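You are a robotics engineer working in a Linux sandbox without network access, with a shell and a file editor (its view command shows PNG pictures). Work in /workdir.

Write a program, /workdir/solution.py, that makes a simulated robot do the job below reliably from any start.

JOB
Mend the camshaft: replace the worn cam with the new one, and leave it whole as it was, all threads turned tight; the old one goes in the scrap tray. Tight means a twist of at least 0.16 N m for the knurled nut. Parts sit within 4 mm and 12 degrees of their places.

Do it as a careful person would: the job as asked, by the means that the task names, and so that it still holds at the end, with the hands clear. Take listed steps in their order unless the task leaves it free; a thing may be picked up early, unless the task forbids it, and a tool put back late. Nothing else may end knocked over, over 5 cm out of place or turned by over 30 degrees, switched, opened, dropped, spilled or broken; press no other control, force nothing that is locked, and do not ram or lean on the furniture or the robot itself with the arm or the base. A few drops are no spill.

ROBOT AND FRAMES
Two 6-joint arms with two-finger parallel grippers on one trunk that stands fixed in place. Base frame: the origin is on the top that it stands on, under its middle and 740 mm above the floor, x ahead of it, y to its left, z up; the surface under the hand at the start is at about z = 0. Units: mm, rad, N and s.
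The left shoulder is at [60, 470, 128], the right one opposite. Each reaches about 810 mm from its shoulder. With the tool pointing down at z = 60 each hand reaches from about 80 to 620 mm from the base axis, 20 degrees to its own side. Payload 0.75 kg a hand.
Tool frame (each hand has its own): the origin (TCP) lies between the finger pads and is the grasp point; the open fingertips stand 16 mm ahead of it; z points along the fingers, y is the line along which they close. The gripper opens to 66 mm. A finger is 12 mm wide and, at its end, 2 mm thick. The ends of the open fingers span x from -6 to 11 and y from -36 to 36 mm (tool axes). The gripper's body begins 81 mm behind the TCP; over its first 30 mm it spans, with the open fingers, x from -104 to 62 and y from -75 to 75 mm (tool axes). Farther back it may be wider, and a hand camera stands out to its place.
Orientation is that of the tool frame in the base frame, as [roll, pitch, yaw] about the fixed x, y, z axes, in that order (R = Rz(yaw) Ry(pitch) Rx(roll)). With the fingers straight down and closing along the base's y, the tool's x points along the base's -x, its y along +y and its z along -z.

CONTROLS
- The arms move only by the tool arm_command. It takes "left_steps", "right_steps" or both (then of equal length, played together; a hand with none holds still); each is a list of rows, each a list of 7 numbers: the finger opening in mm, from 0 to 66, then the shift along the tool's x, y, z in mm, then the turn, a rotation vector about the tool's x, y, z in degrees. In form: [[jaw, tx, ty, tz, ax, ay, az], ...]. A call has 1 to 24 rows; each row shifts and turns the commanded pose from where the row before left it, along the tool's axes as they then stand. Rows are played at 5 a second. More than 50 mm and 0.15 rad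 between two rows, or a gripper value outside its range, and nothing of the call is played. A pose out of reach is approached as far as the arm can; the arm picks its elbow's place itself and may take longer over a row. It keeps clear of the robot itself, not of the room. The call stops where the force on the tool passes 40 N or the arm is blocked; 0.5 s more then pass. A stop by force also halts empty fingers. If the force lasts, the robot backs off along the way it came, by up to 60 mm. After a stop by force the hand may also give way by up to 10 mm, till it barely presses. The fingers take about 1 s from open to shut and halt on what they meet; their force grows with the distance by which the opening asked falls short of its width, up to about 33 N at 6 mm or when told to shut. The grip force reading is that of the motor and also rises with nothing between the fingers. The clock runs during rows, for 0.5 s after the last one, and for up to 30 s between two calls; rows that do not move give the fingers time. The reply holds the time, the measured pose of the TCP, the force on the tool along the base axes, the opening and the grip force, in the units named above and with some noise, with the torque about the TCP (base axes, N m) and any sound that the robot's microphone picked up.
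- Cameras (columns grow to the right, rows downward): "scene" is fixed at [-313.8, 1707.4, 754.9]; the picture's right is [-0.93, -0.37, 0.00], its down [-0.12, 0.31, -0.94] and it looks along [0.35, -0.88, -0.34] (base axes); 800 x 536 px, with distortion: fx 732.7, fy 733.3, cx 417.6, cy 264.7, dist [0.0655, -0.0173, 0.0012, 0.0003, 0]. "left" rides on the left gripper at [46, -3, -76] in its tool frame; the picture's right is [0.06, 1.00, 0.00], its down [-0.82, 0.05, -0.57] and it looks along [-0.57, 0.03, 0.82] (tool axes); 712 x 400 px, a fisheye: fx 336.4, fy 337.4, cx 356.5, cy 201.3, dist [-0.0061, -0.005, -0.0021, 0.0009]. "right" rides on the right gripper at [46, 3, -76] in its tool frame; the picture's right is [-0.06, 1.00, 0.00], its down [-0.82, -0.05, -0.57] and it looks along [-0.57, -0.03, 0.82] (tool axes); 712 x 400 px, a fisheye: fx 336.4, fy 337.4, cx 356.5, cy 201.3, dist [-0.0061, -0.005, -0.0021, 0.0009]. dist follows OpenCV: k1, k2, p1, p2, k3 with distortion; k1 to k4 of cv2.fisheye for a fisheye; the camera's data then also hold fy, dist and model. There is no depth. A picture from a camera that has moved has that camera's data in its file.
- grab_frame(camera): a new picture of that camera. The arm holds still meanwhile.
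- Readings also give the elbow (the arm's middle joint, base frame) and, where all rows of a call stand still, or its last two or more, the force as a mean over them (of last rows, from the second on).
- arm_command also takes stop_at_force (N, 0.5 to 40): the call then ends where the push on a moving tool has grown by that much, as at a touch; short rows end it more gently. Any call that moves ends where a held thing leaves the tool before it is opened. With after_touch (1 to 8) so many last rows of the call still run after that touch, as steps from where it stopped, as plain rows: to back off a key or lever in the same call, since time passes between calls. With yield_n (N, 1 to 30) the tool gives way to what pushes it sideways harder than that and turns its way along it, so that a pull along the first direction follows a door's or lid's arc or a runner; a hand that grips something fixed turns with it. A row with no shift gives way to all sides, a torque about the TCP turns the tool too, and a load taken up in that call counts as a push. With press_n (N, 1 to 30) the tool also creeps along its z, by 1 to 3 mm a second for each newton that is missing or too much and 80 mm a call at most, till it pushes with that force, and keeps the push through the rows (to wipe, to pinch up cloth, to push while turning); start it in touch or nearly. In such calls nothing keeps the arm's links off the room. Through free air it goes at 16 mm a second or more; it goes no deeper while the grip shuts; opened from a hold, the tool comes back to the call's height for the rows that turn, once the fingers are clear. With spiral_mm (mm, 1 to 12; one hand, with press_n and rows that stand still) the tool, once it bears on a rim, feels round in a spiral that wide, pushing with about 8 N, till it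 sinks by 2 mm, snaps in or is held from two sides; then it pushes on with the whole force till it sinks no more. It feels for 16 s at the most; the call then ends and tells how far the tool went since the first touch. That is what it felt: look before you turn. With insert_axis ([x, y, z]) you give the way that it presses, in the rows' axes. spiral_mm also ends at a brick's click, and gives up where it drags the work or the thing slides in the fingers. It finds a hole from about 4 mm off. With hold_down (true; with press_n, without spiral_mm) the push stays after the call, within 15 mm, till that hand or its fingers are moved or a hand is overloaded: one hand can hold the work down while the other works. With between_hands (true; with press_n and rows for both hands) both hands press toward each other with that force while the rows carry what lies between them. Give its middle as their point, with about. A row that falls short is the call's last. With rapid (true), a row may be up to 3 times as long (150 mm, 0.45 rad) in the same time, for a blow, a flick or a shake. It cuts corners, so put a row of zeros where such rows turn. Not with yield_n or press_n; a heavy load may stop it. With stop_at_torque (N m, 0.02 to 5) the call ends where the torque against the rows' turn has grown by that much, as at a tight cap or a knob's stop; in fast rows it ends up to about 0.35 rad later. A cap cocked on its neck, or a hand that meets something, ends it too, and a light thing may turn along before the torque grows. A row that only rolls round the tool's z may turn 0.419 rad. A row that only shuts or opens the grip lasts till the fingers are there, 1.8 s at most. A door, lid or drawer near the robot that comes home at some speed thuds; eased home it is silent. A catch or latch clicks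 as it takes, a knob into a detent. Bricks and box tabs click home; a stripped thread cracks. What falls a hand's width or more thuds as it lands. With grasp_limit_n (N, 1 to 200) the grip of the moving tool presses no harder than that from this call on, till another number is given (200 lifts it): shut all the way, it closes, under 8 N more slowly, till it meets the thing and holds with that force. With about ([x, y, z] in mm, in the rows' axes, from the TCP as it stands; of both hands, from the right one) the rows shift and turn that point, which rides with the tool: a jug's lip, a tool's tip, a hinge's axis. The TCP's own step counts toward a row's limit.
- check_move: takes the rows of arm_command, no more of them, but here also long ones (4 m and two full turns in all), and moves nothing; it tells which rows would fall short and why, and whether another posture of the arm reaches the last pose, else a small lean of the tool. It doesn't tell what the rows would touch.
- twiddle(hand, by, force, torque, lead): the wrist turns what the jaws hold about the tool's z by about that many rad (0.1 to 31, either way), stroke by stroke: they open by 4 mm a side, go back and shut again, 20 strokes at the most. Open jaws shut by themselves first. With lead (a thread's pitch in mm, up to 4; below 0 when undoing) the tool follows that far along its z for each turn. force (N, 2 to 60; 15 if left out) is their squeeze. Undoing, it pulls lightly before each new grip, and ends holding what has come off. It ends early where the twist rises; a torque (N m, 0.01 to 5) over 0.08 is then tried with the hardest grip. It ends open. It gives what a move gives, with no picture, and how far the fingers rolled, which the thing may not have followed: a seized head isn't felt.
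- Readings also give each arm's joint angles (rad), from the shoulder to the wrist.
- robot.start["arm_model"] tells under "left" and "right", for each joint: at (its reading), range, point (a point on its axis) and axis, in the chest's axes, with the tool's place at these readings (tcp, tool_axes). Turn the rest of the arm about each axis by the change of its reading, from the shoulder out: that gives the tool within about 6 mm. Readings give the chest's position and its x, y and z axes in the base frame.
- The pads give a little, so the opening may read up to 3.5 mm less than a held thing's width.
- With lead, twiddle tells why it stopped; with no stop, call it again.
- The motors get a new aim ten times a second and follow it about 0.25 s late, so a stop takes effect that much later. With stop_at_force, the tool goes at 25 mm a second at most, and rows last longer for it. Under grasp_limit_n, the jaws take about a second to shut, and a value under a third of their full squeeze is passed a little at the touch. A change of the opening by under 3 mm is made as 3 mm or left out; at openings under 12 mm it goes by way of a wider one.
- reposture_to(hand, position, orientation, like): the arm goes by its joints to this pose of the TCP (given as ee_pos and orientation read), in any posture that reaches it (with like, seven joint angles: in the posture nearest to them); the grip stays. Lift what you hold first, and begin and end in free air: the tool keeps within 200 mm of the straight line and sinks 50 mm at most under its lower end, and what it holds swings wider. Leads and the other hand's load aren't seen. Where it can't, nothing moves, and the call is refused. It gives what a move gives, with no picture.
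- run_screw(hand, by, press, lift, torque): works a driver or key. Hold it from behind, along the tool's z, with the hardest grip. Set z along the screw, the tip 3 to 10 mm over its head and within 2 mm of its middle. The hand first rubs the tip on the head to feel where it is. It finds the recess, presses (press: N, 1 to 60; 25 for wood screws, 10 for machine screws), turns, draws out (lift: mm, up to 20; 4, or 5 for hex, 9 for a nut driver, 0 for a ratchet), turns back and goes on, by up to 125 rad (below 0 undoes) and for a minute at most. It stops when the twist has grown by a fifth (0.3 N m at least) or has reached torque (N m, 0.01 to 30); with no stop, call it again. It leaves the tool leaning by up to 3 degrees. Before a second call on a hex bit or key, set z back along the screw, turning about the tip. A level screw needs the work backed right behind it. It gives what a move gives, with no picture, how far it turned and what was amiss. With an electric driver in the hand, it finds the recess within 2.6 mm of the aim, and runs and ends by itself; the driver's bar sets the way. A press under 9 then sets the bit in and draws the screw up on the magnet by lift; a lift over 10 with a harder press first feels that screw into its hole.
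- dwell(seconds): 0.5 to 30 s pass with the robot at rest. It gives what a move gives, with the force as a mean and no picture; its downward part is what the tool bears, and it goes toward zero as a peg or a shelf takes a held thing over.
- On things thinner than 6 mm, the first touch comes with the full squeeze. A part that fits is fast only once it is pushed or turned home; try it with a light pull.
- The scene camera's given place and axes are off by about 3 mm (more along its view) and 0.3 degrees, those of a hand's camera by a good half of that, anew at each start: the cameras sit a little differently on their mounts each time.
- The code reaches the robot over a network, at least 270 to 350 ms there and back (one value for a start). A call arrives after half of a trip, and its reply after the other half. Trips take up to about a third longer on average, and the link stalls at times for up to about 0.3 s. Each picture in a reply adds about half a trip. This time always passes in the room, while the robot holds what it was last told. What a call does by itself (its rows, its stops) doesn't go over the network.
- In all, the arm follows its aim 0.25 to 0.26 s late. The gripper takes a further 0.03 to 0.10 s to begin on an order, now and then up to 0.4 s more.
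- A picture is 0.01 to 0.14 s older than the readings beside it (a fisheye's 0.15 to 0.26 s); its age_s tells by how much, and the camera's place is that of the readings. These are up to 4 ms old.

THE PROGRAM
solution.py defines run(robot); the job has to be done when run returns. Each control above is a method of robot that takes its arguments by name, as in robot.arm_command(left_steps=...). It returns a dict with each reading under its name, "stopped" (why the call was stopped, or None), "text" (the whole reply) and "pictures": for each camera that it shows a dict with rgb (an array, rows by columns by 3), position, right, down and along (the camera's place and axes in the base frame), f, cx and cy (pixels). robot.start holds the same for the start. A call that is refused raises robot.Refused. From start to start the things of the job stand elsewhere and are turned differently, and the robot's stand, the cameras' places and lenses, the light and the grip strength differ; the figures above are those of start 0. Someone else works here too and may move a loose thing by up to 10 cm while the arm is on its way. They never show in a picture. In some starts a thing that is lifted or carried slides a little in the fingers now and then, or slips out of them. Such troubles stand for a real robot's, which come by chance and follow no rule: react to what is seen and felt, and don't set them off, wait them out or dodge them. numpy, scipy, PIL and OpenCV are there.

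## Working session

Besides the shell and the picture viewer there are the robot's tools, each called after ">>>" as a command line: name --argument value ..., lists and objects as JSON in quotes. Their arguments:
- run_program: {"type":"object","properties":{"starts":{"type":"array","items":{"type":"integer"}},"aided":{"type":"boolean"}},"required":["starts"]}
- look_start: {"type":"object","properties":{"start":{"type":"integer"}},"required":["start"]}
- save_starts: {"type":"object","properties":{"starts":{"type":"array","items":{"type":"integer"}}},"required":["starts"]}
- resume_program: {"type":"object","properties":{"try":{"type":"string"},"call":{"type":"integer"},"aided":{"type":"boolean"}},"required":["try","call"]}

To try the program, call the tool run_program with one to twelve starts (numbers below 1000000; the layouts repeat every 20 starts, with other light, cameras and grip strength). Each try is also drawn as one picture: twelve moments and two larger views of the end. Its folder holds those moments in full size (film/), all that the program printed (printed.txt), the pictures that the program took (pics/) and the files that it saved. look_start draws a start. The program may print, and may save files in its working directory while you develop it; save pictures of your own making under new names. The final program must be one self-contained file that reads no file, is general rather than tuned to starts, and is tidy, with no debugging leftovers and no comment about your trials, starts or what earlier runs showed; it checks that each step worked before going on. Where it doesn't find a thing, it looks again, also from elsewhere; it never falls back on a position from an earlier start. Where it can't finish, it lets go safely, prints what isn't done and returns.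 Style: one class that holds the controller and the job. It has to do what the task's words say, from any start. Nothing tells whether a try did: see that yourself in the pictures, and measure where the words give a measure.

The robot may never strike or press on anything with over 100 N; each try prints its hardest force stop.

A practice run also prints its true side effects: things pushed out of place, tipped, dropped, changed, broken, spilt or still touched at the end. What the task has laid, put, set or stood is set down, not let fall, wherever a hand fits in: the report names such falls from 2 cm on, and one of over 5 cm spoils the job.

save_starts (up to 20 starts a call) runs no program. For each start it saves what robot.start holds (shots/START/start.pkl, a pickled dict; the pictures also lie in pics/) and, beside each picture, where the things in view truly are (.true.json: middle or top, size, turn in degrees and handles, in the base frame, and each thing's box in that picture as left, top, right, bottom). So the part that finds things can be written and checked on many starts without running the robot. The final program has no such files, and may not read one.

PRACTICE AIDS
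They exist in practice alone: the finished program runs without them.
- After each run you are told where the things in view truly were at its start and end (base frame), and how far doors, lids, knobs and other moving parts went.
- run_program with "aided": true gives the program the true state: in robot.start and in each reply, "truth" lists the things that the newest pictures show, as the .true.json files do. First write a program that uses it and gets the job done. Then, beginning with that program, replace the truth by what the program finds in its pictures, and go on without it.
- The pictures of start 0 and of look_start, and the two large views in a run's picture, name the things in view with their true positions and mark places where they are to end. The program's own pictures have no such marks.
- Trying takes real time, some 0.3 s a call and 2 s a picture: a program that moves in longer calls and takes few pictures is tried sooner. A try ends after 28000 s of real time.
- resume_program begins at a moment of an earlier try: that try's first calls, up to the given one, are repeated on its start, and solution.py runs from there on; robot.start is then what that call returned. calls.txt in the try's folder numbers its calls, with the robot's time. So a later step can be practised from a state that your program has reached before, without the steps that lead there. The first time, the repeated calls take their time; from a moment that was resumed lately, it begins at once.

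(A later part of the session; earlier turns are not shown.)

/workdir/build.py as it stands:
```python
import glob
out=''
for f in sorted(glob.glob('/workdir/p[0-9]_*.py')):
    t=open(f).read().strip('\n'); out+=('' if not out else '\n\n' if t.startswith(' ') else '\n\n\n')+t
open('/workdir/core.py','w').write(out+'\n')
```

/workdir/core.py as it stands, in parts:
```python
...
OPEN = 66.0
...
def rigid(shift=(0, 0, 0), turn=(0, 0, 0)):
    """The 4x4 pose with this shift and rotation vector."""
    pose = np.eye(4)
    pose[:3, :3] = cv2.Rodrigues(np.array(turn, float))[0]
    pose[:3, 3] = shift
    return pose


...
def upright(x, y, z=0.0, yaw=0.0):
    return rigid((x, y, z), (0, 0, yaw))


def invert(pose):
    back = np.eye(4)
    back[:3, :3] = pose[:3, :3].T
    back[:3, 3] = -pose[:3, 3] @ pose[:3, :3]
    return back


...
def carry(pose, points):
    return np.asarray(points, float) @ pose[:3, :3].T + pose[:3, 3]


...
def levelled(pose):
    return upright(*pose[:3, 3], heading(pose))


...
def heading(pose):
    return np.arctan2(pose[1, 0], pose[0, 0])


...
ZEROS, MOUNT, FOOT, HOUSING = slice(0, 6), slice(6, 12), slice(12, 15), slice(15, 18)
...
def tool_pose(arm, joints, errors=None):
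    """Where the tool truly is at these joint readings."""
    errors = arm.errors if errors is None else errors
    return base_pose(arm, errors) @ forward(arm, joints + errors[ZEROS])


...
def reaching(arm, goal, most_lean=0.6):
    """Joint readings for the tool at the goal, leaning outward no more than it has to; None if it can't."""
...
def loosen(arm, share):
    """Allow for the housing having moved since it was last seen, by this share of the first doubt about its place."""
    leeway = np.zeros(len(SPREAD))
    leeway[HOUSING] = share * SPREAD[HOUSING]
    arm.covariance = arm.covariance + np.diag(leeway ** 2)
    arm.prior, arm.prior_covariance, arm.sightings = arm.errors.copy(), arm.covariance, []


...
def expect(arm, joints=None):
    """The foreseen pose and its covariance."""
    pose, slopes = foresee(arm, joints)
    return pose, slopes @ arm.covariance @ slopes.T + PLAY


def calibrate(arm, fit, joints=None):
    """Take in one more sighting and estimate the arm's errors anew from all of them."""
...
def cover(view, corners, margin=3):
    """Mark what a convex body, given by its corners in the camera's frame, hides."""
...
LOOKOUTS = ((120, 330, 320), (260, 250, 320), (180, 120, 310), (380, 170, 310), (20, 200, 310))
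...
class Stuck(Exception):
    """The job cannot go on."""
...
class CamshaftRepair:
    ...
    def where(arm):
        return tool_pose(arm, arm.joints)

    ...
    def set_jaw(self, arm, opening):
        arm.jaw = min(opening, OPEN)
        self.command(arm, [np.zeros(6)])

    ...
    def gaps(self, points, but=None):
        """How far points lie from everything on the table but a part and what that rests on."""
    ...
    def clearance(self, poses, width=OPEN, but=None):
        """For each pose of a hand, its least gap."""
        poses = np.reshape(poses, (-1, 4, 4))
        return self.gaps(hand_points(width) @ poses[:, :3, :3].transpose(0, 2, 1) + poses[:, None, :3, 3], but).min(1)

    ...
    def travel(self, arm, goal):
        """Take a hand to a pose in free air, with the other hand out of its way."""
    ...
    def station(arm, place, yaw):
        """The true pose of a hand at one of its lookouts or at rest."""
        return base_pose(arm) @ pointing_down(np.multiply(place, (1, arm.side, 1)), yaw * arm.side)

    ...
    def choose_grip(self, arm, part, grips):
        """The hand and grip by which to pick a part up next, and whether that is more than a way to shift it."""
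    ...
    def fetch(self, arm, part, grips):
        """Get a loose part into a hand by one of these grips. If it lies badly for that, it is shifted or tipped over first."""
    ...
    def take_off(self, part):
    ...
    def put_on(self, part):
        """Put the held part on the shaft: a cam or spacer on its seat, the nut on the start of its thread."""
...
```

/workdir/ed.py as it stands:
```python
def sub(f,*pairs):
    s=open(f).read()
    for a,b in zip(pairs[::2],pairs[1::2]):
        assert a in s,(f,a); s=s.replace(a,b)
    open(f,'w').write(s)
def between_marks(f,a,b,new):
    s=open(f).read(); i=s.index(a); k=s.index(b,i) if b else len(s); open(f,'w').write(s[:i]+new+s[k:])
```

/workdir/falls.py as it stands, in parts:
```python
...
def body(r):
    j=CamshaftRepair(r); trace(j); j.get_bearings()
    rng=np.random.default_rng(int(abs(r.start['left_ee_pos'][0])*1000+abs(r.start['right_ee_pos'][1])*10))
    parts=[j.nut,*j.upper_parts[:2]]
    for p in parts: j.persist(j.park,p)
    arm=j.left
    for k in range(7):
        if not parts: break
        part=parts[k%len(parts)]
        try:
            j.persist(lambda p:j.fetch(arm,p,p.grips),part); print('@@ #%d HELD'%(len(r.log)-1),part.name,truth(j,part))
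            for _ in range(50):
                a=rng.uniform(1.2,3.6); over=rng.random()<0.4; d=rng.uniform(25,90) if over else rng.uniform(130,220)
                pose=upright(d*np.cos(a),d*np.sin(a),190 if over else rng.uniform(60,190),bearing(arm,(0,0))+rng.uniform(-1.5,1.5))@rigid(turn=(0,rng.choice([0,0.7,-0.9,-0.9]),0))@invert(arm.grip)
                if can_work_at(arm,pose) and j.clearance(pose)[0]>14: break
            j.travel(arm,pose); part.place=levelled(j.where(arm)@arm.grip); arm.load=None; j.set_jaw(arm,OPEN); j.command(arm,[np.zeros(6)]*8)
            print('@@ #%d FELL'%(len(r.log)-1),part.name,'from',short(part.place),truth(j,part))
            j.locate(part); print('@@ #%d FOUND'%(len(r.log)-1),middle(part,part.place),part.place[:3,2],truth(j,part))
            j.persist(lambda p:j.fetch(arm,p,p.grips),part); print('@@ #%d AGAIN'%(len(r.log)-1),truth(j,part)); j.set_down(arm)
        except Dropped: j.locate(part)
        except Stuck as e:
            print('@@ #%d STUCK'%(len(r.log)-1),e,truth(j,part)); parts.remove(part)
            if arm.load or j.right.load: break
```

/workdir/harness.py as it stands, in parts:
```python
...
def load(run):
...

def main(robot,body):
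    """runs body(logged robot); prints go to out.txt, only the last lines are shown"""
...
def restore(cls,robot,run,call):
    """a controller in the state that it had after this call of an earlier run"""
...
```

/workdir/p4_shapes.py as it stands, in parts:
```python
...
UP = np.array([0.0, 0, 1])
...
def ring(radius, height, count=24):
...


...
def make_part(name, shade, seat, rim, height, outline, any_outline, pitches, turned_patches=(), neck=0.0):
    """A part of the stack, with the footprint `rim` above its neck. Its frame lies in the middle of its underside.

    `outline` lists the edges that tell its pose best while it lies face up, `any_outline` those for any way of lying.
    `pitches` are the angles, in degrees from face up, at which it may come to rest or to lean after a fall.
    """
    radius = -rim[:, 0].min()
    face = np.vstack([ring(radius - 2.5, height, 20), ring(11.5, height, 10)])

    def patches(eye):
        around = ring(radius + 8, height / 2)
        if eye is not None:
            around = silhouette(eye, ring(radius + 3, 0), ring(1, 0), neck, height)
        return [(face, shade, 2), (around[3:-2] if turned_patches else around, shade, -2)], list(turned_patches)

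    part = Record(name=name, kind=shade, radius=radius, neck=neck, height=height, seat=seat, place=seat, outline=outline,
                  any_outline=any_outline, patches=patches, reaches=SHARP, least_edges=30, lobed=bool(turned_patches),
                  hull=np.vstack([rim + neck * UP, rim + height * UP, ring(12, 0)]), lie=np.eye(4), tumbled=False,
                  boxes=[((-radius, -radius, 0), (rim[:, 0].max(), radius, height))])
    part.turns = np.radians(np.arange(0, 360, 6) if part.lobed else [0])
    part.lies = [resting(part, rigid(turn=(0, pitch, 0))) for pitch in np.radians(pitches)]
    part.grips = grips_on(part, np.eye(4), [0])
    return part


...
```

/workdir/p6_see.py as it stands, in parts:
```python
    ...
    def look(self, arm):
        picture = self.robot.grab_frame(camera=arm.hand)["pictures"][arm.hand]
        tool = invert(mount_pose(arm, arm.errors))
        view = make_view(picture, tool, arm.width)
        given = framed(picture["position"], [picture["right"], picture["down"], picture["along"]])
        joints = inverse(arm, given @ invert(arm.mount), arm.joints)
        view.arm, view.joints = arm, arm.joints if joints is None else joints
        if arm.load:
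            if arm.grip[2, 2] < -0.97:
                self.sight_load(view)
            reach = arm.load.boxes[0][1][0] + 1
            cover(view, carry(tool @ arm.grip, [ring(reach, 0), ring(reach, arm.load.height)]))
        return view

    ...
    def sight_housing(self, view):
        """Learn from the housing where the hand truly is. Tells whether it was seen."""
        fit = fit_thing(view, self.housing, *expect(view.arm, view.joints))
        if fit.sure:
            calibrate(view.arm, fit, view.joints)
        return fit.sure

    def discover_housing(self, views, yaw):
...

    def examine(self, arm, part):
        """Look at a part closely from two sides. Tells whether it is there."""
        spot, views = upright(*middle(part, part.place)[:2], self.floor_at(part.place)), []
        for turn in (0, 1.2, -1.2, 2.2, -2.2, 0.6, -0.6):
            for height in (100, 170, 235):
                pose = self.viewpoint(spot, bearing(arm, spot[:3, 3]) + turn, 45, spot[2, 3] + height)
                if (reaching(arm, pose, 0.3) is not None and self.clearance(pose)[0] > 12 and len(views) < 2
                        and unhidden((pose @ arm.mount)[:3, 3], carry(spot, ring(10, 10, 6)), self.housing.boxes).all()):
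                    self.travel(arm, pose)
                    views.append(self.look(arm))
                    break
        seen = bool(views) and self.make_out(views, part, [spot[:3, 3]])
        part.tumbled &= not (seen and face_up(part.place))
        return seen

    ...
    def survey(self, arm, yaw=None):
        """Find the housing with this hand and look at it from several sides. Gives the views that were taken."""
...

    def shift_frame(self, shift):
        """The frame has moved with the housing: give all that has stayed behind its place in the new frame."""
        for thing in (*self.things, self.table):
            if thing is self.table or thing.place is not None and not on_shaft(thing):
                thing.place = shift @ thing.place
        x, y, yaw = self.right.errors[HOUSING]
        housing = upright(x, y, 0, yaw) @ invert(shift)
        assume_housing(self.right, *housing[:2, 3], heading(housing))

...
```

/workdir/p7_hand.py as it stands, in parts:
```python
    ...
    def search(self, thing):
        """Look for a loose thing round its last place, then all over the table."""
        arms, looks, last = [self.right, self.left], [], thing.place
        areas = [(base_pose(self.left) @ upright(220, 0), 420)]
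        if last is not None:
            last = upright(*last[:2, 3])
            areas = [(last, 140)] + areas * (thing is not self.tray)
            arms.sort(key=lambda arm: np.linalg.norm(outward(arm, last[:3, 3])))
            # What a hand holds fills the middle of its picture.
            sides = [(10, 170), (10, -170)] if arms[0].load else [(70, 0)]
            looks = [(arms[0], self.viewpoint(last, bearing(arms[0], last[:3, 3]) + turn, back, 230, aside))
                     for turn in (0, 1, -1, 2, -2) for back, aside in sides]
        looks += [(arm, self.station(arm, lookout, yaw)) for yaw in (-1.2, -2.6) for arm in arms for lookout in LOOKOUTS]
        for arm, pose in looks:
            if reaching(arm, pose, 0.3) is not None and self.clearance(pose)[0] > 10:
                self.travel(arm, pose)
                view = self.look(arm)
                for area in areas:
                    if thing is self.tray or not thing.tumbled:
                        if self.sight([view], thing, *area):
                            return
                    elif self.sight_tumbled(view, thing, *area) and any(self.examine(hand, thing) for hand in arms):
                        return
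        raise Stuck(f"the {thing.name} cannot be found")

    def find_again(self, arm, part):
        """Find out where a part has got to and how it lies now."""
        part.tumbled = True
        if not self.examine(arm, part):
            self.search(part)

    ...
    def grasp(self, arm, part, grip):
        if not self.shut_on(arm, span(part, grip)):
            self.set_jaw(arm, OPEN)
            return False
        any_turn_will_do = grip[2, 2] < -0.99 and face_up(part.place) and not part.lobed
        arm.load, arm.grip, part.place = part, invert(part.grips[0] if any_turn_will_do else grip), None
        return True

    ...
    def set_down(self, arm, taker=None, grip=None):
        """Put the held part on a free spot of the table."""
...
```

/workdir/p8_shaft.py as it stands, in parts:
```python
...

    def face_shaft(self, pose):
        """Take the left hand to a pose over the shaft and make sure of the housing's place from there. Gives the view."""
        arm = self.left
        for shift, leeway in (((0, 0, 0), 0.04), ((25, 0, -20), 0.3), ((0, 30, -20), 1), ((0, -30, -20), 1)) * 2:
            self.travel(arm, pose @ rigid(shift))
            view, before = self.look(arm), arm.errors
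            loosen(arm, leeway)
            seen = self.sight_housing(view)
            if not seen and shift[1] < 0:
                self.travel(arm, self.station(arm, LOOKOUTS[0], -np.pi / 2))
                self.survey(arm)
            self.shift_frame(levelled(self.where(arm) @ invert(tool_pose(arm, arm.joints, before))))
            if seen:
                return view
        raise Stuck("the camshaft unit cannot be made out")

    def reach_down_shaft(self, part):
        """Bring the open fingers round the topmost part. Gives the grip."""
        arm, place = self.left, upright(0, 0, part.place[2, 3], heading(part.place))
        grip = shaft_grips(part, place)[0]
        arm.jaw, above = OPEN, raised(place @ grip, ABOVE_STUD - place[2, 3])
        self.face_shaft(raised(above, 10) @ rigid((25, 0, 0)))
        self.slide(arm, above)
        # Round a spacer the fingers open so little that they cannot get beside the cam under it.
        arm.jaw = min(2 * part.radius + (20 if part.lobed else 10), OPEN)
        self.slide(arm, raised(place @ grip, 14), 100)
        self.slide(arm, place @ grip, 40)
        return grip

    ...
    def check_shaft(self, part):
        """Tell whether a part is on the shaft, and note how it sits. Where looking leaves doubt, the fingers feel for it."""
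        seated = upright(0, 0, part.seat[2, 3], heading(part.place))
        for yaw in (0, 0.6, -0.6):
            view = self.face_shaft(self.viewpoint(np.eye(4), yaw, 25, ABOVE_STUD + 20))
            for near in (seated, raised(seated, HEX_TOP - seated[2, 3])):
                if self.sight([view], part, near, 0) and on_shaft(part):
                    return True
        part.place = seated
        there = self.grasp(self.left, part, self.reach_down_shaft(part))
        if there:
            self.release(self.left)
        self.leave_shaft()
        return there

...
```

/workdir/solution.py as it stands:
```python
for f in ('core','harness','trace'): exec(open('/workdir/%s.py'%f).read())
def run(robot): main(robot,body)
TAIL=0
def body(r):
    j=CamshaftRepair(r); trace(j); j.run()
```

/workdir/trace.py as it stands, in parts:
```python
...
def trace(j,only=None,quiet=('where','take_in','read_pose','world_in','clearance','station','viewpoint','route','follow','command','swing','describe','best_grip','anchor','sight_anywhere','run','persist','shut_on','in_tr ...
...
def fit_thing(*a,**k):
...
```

View /workdir/v/a.png

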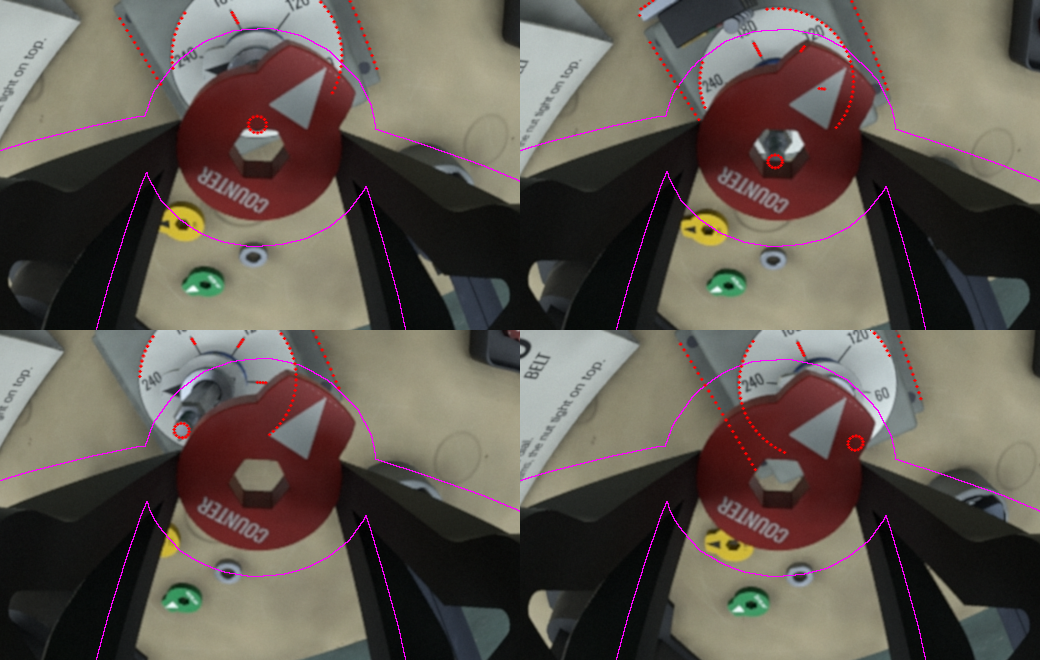

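```bash
cd /workdir && python3 - <<'E'
from ed import *
sub('p4_shapes.py','hull=np.vstack([rim + neck * UP','rim=rim, hull=np.vstack([rim + neck * UP')
sub('p6_see.py','''            reach = arm.load.boxes[0][1][0] + 1
            cover(view, carry(tool @ arm.grip, [ring(reach, 0), ring(reach, arm.load.height)]))
''','''            cover(view, carry(tool @ arm.grip, [arm.load.rim, arm.load.rim + arm.load.height * UP]), 5)
''',
'''                if (reaching(arm, pose, 0.3) is not None and self.clearance(pose)[0] > 12 and len(views) < 2
''','''                if (len(views) < 2 and self.can_look_from(arm, pose)
''',
'''    def examine(self''','''    def can_look_from(self, arm, pose):
        return reaching(arm, pose, 0.3) is not None and self.clearance(pose)[0] > 10

    def examine(self''',
'''    def shift_frame(self, shift):
        """The frame has moved with the housing: give all that has stayed behind its place in the new frame."""
''','''    def shift_frame(self, old_errors):
        """The frame has moved with the housing: give all that has stayed behind its place in the new frame."""
        shift = levelled(self.where(self.left) @ invert(tool_pose(self.left, self.left.joints, old_errors)))
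''')
sub('p7_hand.py','if reaching(arm, pose, 0.3) is not None and self.clearance(pose)[0] > 10:','if self.can_look_from(arm, pose):',
'''            self.set_jaw(arm, OPEN)
            return False
''','''            if arm.width > 4:
                self.set_jaw(arm, arm.width + 14)
            return False
''',
'''        part.tumbled = True
        if not self.examine''','''        part.tumbled, arm.jaw = True, OPEN
        if not self.examine''')
between_marks('p8_shaft.py','    def face_shaft','    def reach_down_shaft','''    def find_housing_again(self):
        """Search the table for the housing. A held part is in the camera's way, so it is set down and has to be fetched anew."""
        arm, held, old_errors = self.left, self.left.load, self.left.errors.copy()
        if held:
            self.set_down(arm)
        arm.jaw = OPEN
        self.travel(arm, self.station(arm, LOOKOUTS[0], -np.pi / 2))
        loosen(arm, 1)
        self.survey(arm)
        self.shift_frame(old_errors)
        if held:
            raise Dropped

    def face_shaft(self, pose):
        """Take the left hand to a pose over the shaft and make sure of the housing's place from there. Gives the view."""
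        arm = self.left
        for _ in range(2):
            for shift, leeway in (((0, 0, 0), 0.04), ((25, 0, -20), 0.2), ((40, 130, -60), 0.5), ((40, -130, -60), 0.5)):
                if not any(shift) or self.can_look_from(arm, pose @ rigid(shift)):
                    self.travel(arm, pose @ rigid(shift))
                    view, old_errors = self.look(arm), arm.errors.copy()
                    loosen(arm, leeway)
                    if self.sight_housing(view):
                        self.shift_frame(old_errors)
                        return view
            self.find_housing_again()
        raise Stuck("the camshaft unit cannot be made out")

''')
sub('p8_shaft.py','''        seated = upright(0, 0, part.seat[2, 3], heading(part.place))
''','''        self.left.jaw, seated = OPEN, upright(0, 0, part.seat[2, 3], heading(part.place))
''')
sub('trace.py',"'gaps',","'gaps','can_look_from',")
E
python3 build.py; cat > t12.py <<'E'
import glob,re,sys
from dbg import *
from harness import load,restore
for run in sys.argv[1:]:
    L=load(run); txt=open(f'runs/{run}/out.txt').read(); s=''
    class R: start=L[0][2]
    for mm in re.finditer(r'#(\d+) \S+ +put_on (\w+) cam',txt):
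        m=int(mm.group(1))
        while L[m][0]!='grab_frame': m+=1
        j=restore(CamshaftRepair,R,run,m-1); j.robot=Record(grab_frame=lambda camera:L[m][2]); v=j.look(j.left); loosen(j.left,0.04)
        f=fit_thing(v,j.housing,*expect(j.left,v.joints)); s+=' %s %d/%.2f %s'%(mm.group(2),f.good,f.share,np.round(f.step[:3],1))
    print(run[9:],s)
E
python3 t12.py 035_start1459 035_start1055 035_start1661 035_start2065 035_start1863 034_start853
```

```text
1459  new 47/0.98 [0.2 0.  0.2]
1055  new 68/0.87 [-0.5  0.3 -0. ] green 65/0.88 [-0.6 -0.1 -0. ] yellow 48/0.63 [-0.2  0.1  0.1]
1661  new 63/0.80 [-0.   0.1  0.3] green 62/0.86 [0.3 0.3 0.4] yellow 50/0.71 [-0.1  0.   0.3]
2065  new 74/0.88 [-0.1  0.1  0.2] green 58/0.76 [-0.   0.2  0.2] yellow 56/0.73 [-0.3  0.   0.1]
1863  new 63/0.81 [-0.2  0.3  0.3] green 64/0.86 [-0.1  0.   0.3] yellow 62/0.83 [-0.3 -0.   0.2]
853  new 67/0.84 [ 0.  -0.   0.2] green 67/0.84 [-0.1  0.2  0.1] yellow 53/0.71 [-0.2  0.1  0.2]
```

```bash
cd /workdir && python3 - <<'E'
from ed import *
sub('p6_see.py','''        """Learn from the housing where the hand truly is. Tells whether it was seen."""
        fit = fit_thing(view, self.housing, *expect(view.arm, view.joints))
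        if fit.sure:
            calibrate(view.arm, fit, view.joints)
        return fit.sure
''','''        """Learn from the housing where the hand truly is. Tells whether it was seen; past a held part, a little of it will do."""
        fit = fit_thing(view, self.housing, *expect(view.arm, view.joints))
        seen = fit.sure or view.arm.load is not None and fit.share > 0.5 and fit.good > 30
        if seen:
            calibrate(view.arm, fit, view.joints)
        return seen
''')
E
python3 build.py; cat > shove.py <<'E'
# dev test: the program's beliefs are offset as if things had been moved
for f in ('core','harness','trace'): exec(open('/workdir/%s.py'%f).read())
def run(robot): main(robot,body)
def body(r):
    j=CamshaftRepair(r); trace(j)
    rng=np.random.default_rng(int(abs(r.start['left_ee_pos'][0])*1000+abs(r.start['right_ee_pos'][1])*10))
    def off(lo,hi):
        a=rng.uniform(0,6.3); return upright(*(rng.uniform(lo,hi)*np.array([np.cos(a),np.sin(a)])))
    done=set(); fetch=j.fetch; put_on=j.put_on; take_off=j.take_off; pit=j.put_in_tray
    def f(arm,part,grips):
        if part.name not in done:
            done.add(part.name); old=part.place
            for _ in range(30):
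                part.place=off(35,100)@old
                try:
                    if j.gaps(part.place[:3,3][None]+UP*5,part)[0]>25 and j.choose_grip(arm,part,grips): break
                except Stuck: pass
            else: part.place=old
            print('@@ offset',part.name,(part.place-old)[:2,3])
        return fetch(arm,part,grips)
    def housing():
        old=j.left.errors.copy(); d=off(40,70)[:2,3]; j.left.errors[HOUSING][:2]+=d; j.left.prior[HOUSING][:2]+=d; j.left.sightings=[]; j.shift_frame(old); print('@@ housing',d)
    def p(part):
        if part is j.upper_parts[2] and 'h' not in done: done.add('h'); housing()
        return put_on(part)
    def t(part):
        if part is j.upper_parts[1] and 'g' not in done: done.add('g'); housing()
        return take_off(part)
    def tr(arm):
        if 't' not in done: done.add('t'); j.tray.place=off(60,100)@j.tray.place
        return pit(arm)
    j.fetch,j.put_on,j.take_off,j.put_in_tray=f,p,t,tr
    j.run()
E
cp shove.py solution.py
```

```text
(no output)
```

>>> run_program --starts '[1459,3001,3005,3013]' --aided true

```text
start 1459: the program ran to its end; ended at 1024 s after 498 calls; force stops 0; side effects: none; picture: runs/036_start1459/film.png
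truly, at the start (base frame, mm): blue cam middle [191.0, 90.0, 65.0], turned -90.0 degrees; white cam middle [197.0, 94.0, 86.0], turned 150.0 degrees; new cam middle [237.0, -65.0, 6.0], turned -168.0 degrees; green cam middle [193.0, 94.0, 128.0], turned -150.0 degrees; yellow cam middle [193.0, 87.0, 149.0], turned -30.0 degrees; knurled nut middle [195.0, 90.0, 165.0], turned -90.0 degrees; worn cam middle [197.0, 87.0, 107.0], turned 30.0 degrees; scrap tray top [145.0, -209.0, 4.0], turned -114.0 degrees; cam switch housing middle [207.0, 90.0, 85.0], turned -90.0 degrees; scrap tray middle [145.0, -209.0, 18.0], turned -114.0 degrees; timing chart middle [351.0, 431.0, 133.0], turned -79.0 degrees
truly, at the end (base frame, mm): blue cam middle [189.0, 93.0, 65.0], turned -91.0 degrees; white cam middle [195.0, 96.0, 86.0], turned 149.0 degrees; new cam middle [195.0, 89.0, 107.0], turned 29.0 degrees; green cam middle [191.0, 96.0, 128.0], turned -153.0 degrees; yellow cam middle [191.0, 89.0, 149.0], turned -31.0 degrees; knurled nut middle [193.0, 92.0, 165.0], turned -154.0 degrees; worn cam middle [153.0, -211.0, 10.0], turned 61.0 degrees; scrap tray top [145.0, -209.0, 4.0], turned -114.0 degrees; timing chart middle [351.0, 431.0, 133.0], turned -79.0 degrees; scrap tray middle [145.0, -209.0, 18.0], turned -114.0 degrees

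start 3001: the program ran to its end; ended at 993 s after 515 calls; force stops 0; side effects: none; picture: runs/036_start3001/film.png
truly, at the start (base frame, mm): blue cam middle [141.0, 40.0, 65.0], turned -90.0 degrees; cam spacer middle [145.0, 40.0, 76.0], turned -90.0 degrees; white cam middle [147.0, 44.0, 86.0], turned 150.0 degrees; cam spacer middle [145.0, 40.0, 97.0], turned -90.0 degrees; new cam middle [182.0, -136.0, 6.0], turned -77.0 degrees; cam spacer middle [145.0, 40.0, 117.0], turned -90.0 degrees; green cam middle [143.0, 44.0, 128.0], turned -150.0 degrees; cam spacer middle [145.0, 40.0, 138.0], turned -90.0 degrees; yellow cam middle [143.0, 37.0, 149.0], turned -30.0 degrees; knurled nut middle [145.0, 40.0, 165.0], turned -90.0 degrees; worn cam middle [147.0, 37.0, 107.0], turned 30.0 degrees; scrap tray top [199.0, -305.0, 4.0], turned -102.0 degrees; timing chart middle [407.0, 348.0, 133.0], turned -92.0 degrees; scrap tray middle [199.0, -305.0, 18.0], turned -102.0 degrees; cam switch housing middle [157.0, 40.0, 85.0], turned -90.0 degrees
truly, at the end (base frame, mm): blue cam middle [140.0, 41.0, 65.0], turned -90.0 degrees; cam spacer middle [144.0, 41.0, 76.0], turned -90.0 degrees; white cam middle [146.0, 44.0, 86.0], turned 150.0 degrees; cam spacer middle [144.0, 41.0, 97.0], turned -90.0 degrees; new cam middle [146.0, 38.0, 107.0], turned 30.0 degrees; cam spacer middle [144.0, 41.0, 117.0], turned -96.0 degrees; green cam middle [142.0, 45.0, 128.0], turned -150.0 degrees; cam spacer middle [144.0, 42.0, 138.0], turned -78.0 degrees; yellow cam middle [142.0, 38.0, 149.0], turned -31.0 degrees; knurled nut middle [144.0, 41.0, 165.0], turned -153.0 degrees; worn cam middle [225.0, -326.0, 10.0], turned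 111.0 degrees; scrap tray top [211.0, -311.0, 4.0], turned -100.0 degrees; timing chart middle [407.0, 348.0, 133.0], turned -92.0 degrees; scrap tray middle [211.0, -311.0, 18.0], turned -100.0 degrees

start 3005: the program ran to its end; ended at 1005 s after 517 calls; force stops 0; side effects: none; picture: runs/036_start3005/film.png
truly, at the start (base frame, mm): blue cam middle [241.0, -10.0, 65.0], turned -90.0 degrees; cam spacer middle [245.0, -10.0, 76.0], turned -90.0 degrees; white cam middle [247.0, -6.0, 86.0], turned 150.0 degrees; cam spacer middle [245.0, -10.0, 97.0], turned -90.0 degrees; new cam middle [190.0, -198.0, 6.0], turned -7.0 degrees; cam spacer middle [245.0, -10.0, 117.0], turned -90.0 degrees; green cam middle [243.0, -6.0, 128.0], turned -150.0 degrees; cam spacer middle [245.0, -10.0, 138.0], turned -90.0 degrees; yellow cam middle [243.0, -13.0, 149.0], turned -30.0 degrees; knurled nut middle [245.0, -10.0, 165.0], turned -90.0 degrees; worn cam middle [247.0, -13.0, 107.0], turned 30.0 degrees; scrap tray top [366.0, -218.0, 4.0], turned -122.0 degrees; scrap tray middle [366.0, -218.0, 18.0], turned -122.0 degrees; cam switch housing middle [257.0, -10.0, 85.0], turned -90.0 degrees; timing chart middle [494.0, 265.0, 133.0], turned -93.0 degrees
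truly, at the end (base frame, mm): blue cam middle [241.0, -10.0, 65.0], turned -90.0 degrees; cam spacer middle [245.0, -10.0, 76.0], turned -90.0 degrees; white cam middle [247.0, -6.0, 86.0], turned 150.0 degrees; cam spacer middle [245.0, -10.0, 97.0], turned -90.0 degrees; new cam middle [247.0, -13.0, 107.0], turned 31.0 degrees; cam spacer middle [245.0, -9.0, 117.0], turned -91.0 degrees; green cam middle [243.0, -6.0, 128.0], turned -150.0 degrees; cam spacer middle [245.0, -10.0, 138.0], turned -89.0 degrees; yellow cam middle [243.0, -14.0, 149.0], turned -31.0 degrees; knurled nut middle [245.0, -10.0, 165.0], turned -138.0 degrees; worn cam middle [375.0, -241.0, 10.0], turned 151.0 degrees; scrap tray top [370.0, -222.0, 4.0], turned -121.0 degrees; timing chart middle [494.0, 265.0, 133.0], turned -93.0 degrees; scrap tray middle [370.0, -222.0, 18.0], turned -121.0 degrees

start 3013: the program ran to its end; ended at 992 s after 542 calls; force stops 0; side effects: none; picture: runs/036_start3013/film.png
truly, at the start (base frame, mm): blue cam middle [341.0, 40.0, 65.0], turned -90.0 degrees; cam spacer middle [345.0, 40.0, 76.0], turned -90.0 degrees; white cam middle [347.0, 44.0, 86.0], turned 150.0 degrees; cam spacer middle [345.0, 40.0, 97.0], turned -90.0 degrees; new cam middle [369.0, -116.0, 6.0], turned 146.0 degrees; cam spacer middle [345.0, 40.0, 117.0], turned -90.0 degrees; green cam middle [343.0, 44.0, 128.0], turned -150.0 degrees; cam spacer middle [345.0, 40.0, 138.0], turned -90.0 degrees; yellow cam middle [343.0, 37.0, 149.0], turned -30.0 degrees; knurled nut middle [345.0, 40.0, 165.0], turned -90.0 degrees; worn cam middle [347.0, 37.0, 107.0], turned 30.0 degrees; scrap tray top [174.0, -131.0, 4.0], turned -126.0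 degrees; cam switch housing middle [357.0, 40.0, 85.0], turned -90.0 degrees; scrap tray middle [174.0, -131.0, 18.0], turned -126.0 degrees
truly, at the end (base frame, mm): blue cam middle [340.0, 41.0, 65.0], turned -90.0 degrees; cam spacer middle [344.0, 41.0, 76.0], turned -90.0 degrees; white cam middle [346.0, 44.0, 86.0], turned 150.0 degrees; cam spacer middle [344.0, 41.0, 97.0], turned -90.0 degrees; new cam middle [346.0, 38.0, 107.0], turned 30.0 degrees; cam spacer middle [344.0, 41.0, 117.0], turned -94.0 degrees; green cam middle [342.0, 44.0, 128.0], turned -150.0 degrees; cam spacer middle [344.0, 41.0, 138.0], turned -93.0 degrees; yellow cam middle [342.0, 38.0, 149.0], turned -30.0 degrees; knurled nut middle [344.0, 41.0, 165.0], turned 170.0 degrees; worn cam middle [146.0, -125.0, 10.0], turned 142.0 degrees; scrap tray top [160.0, -125.0, 4.0], turned -128.0 degrees
```

```bash
cd /workdir; ls; python3 build.py; wc -l p[0-9]_*.py core.py; cat dev.py | tail -60
```

```text
build.py
core.py
crops.py
dbg.py
dev.py
drops.py
ed.py
falls.py
fr.pkl
fr.py
harness.py
lay.py
layouts.pkl
lies.pkl
mont.py
nut2.py
nutlog.py
old
p1_geom.py
p2_arms.py
p3_vision.py
p4_shapes.py
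p5_ctrl.py
p6_see.py
p7_hand.py
p8_shaft.py
p9_job.py
pics
rep.py
runs
shots
shove.py
solution.py
start0
t.py
t10.py
t11.py
t12.py
t2.py
t3.py
t4.py
t5.py
t6.py
t7.py
t8.py
t9.py
tr.py
trace.py
v
   104 p1_geom.py
   141 p2_arms.py
   235 p3_vision.py
   326 p4_shapes.py
   228 p5_ctrl.py
   190 p6_see.py
   181 p7_hand.py
   173 p8_shaft.py
    98 p9_job.py
  1683 core.py
  3359 total
for f in ('core','harness','trace'): exec(open('/workdir/%s.py'%f).read())
def run(robot): main(robot,body)
TAIL=0
def body(r):
    j=CamshaftRepair(r); trace(j); j.run()
```

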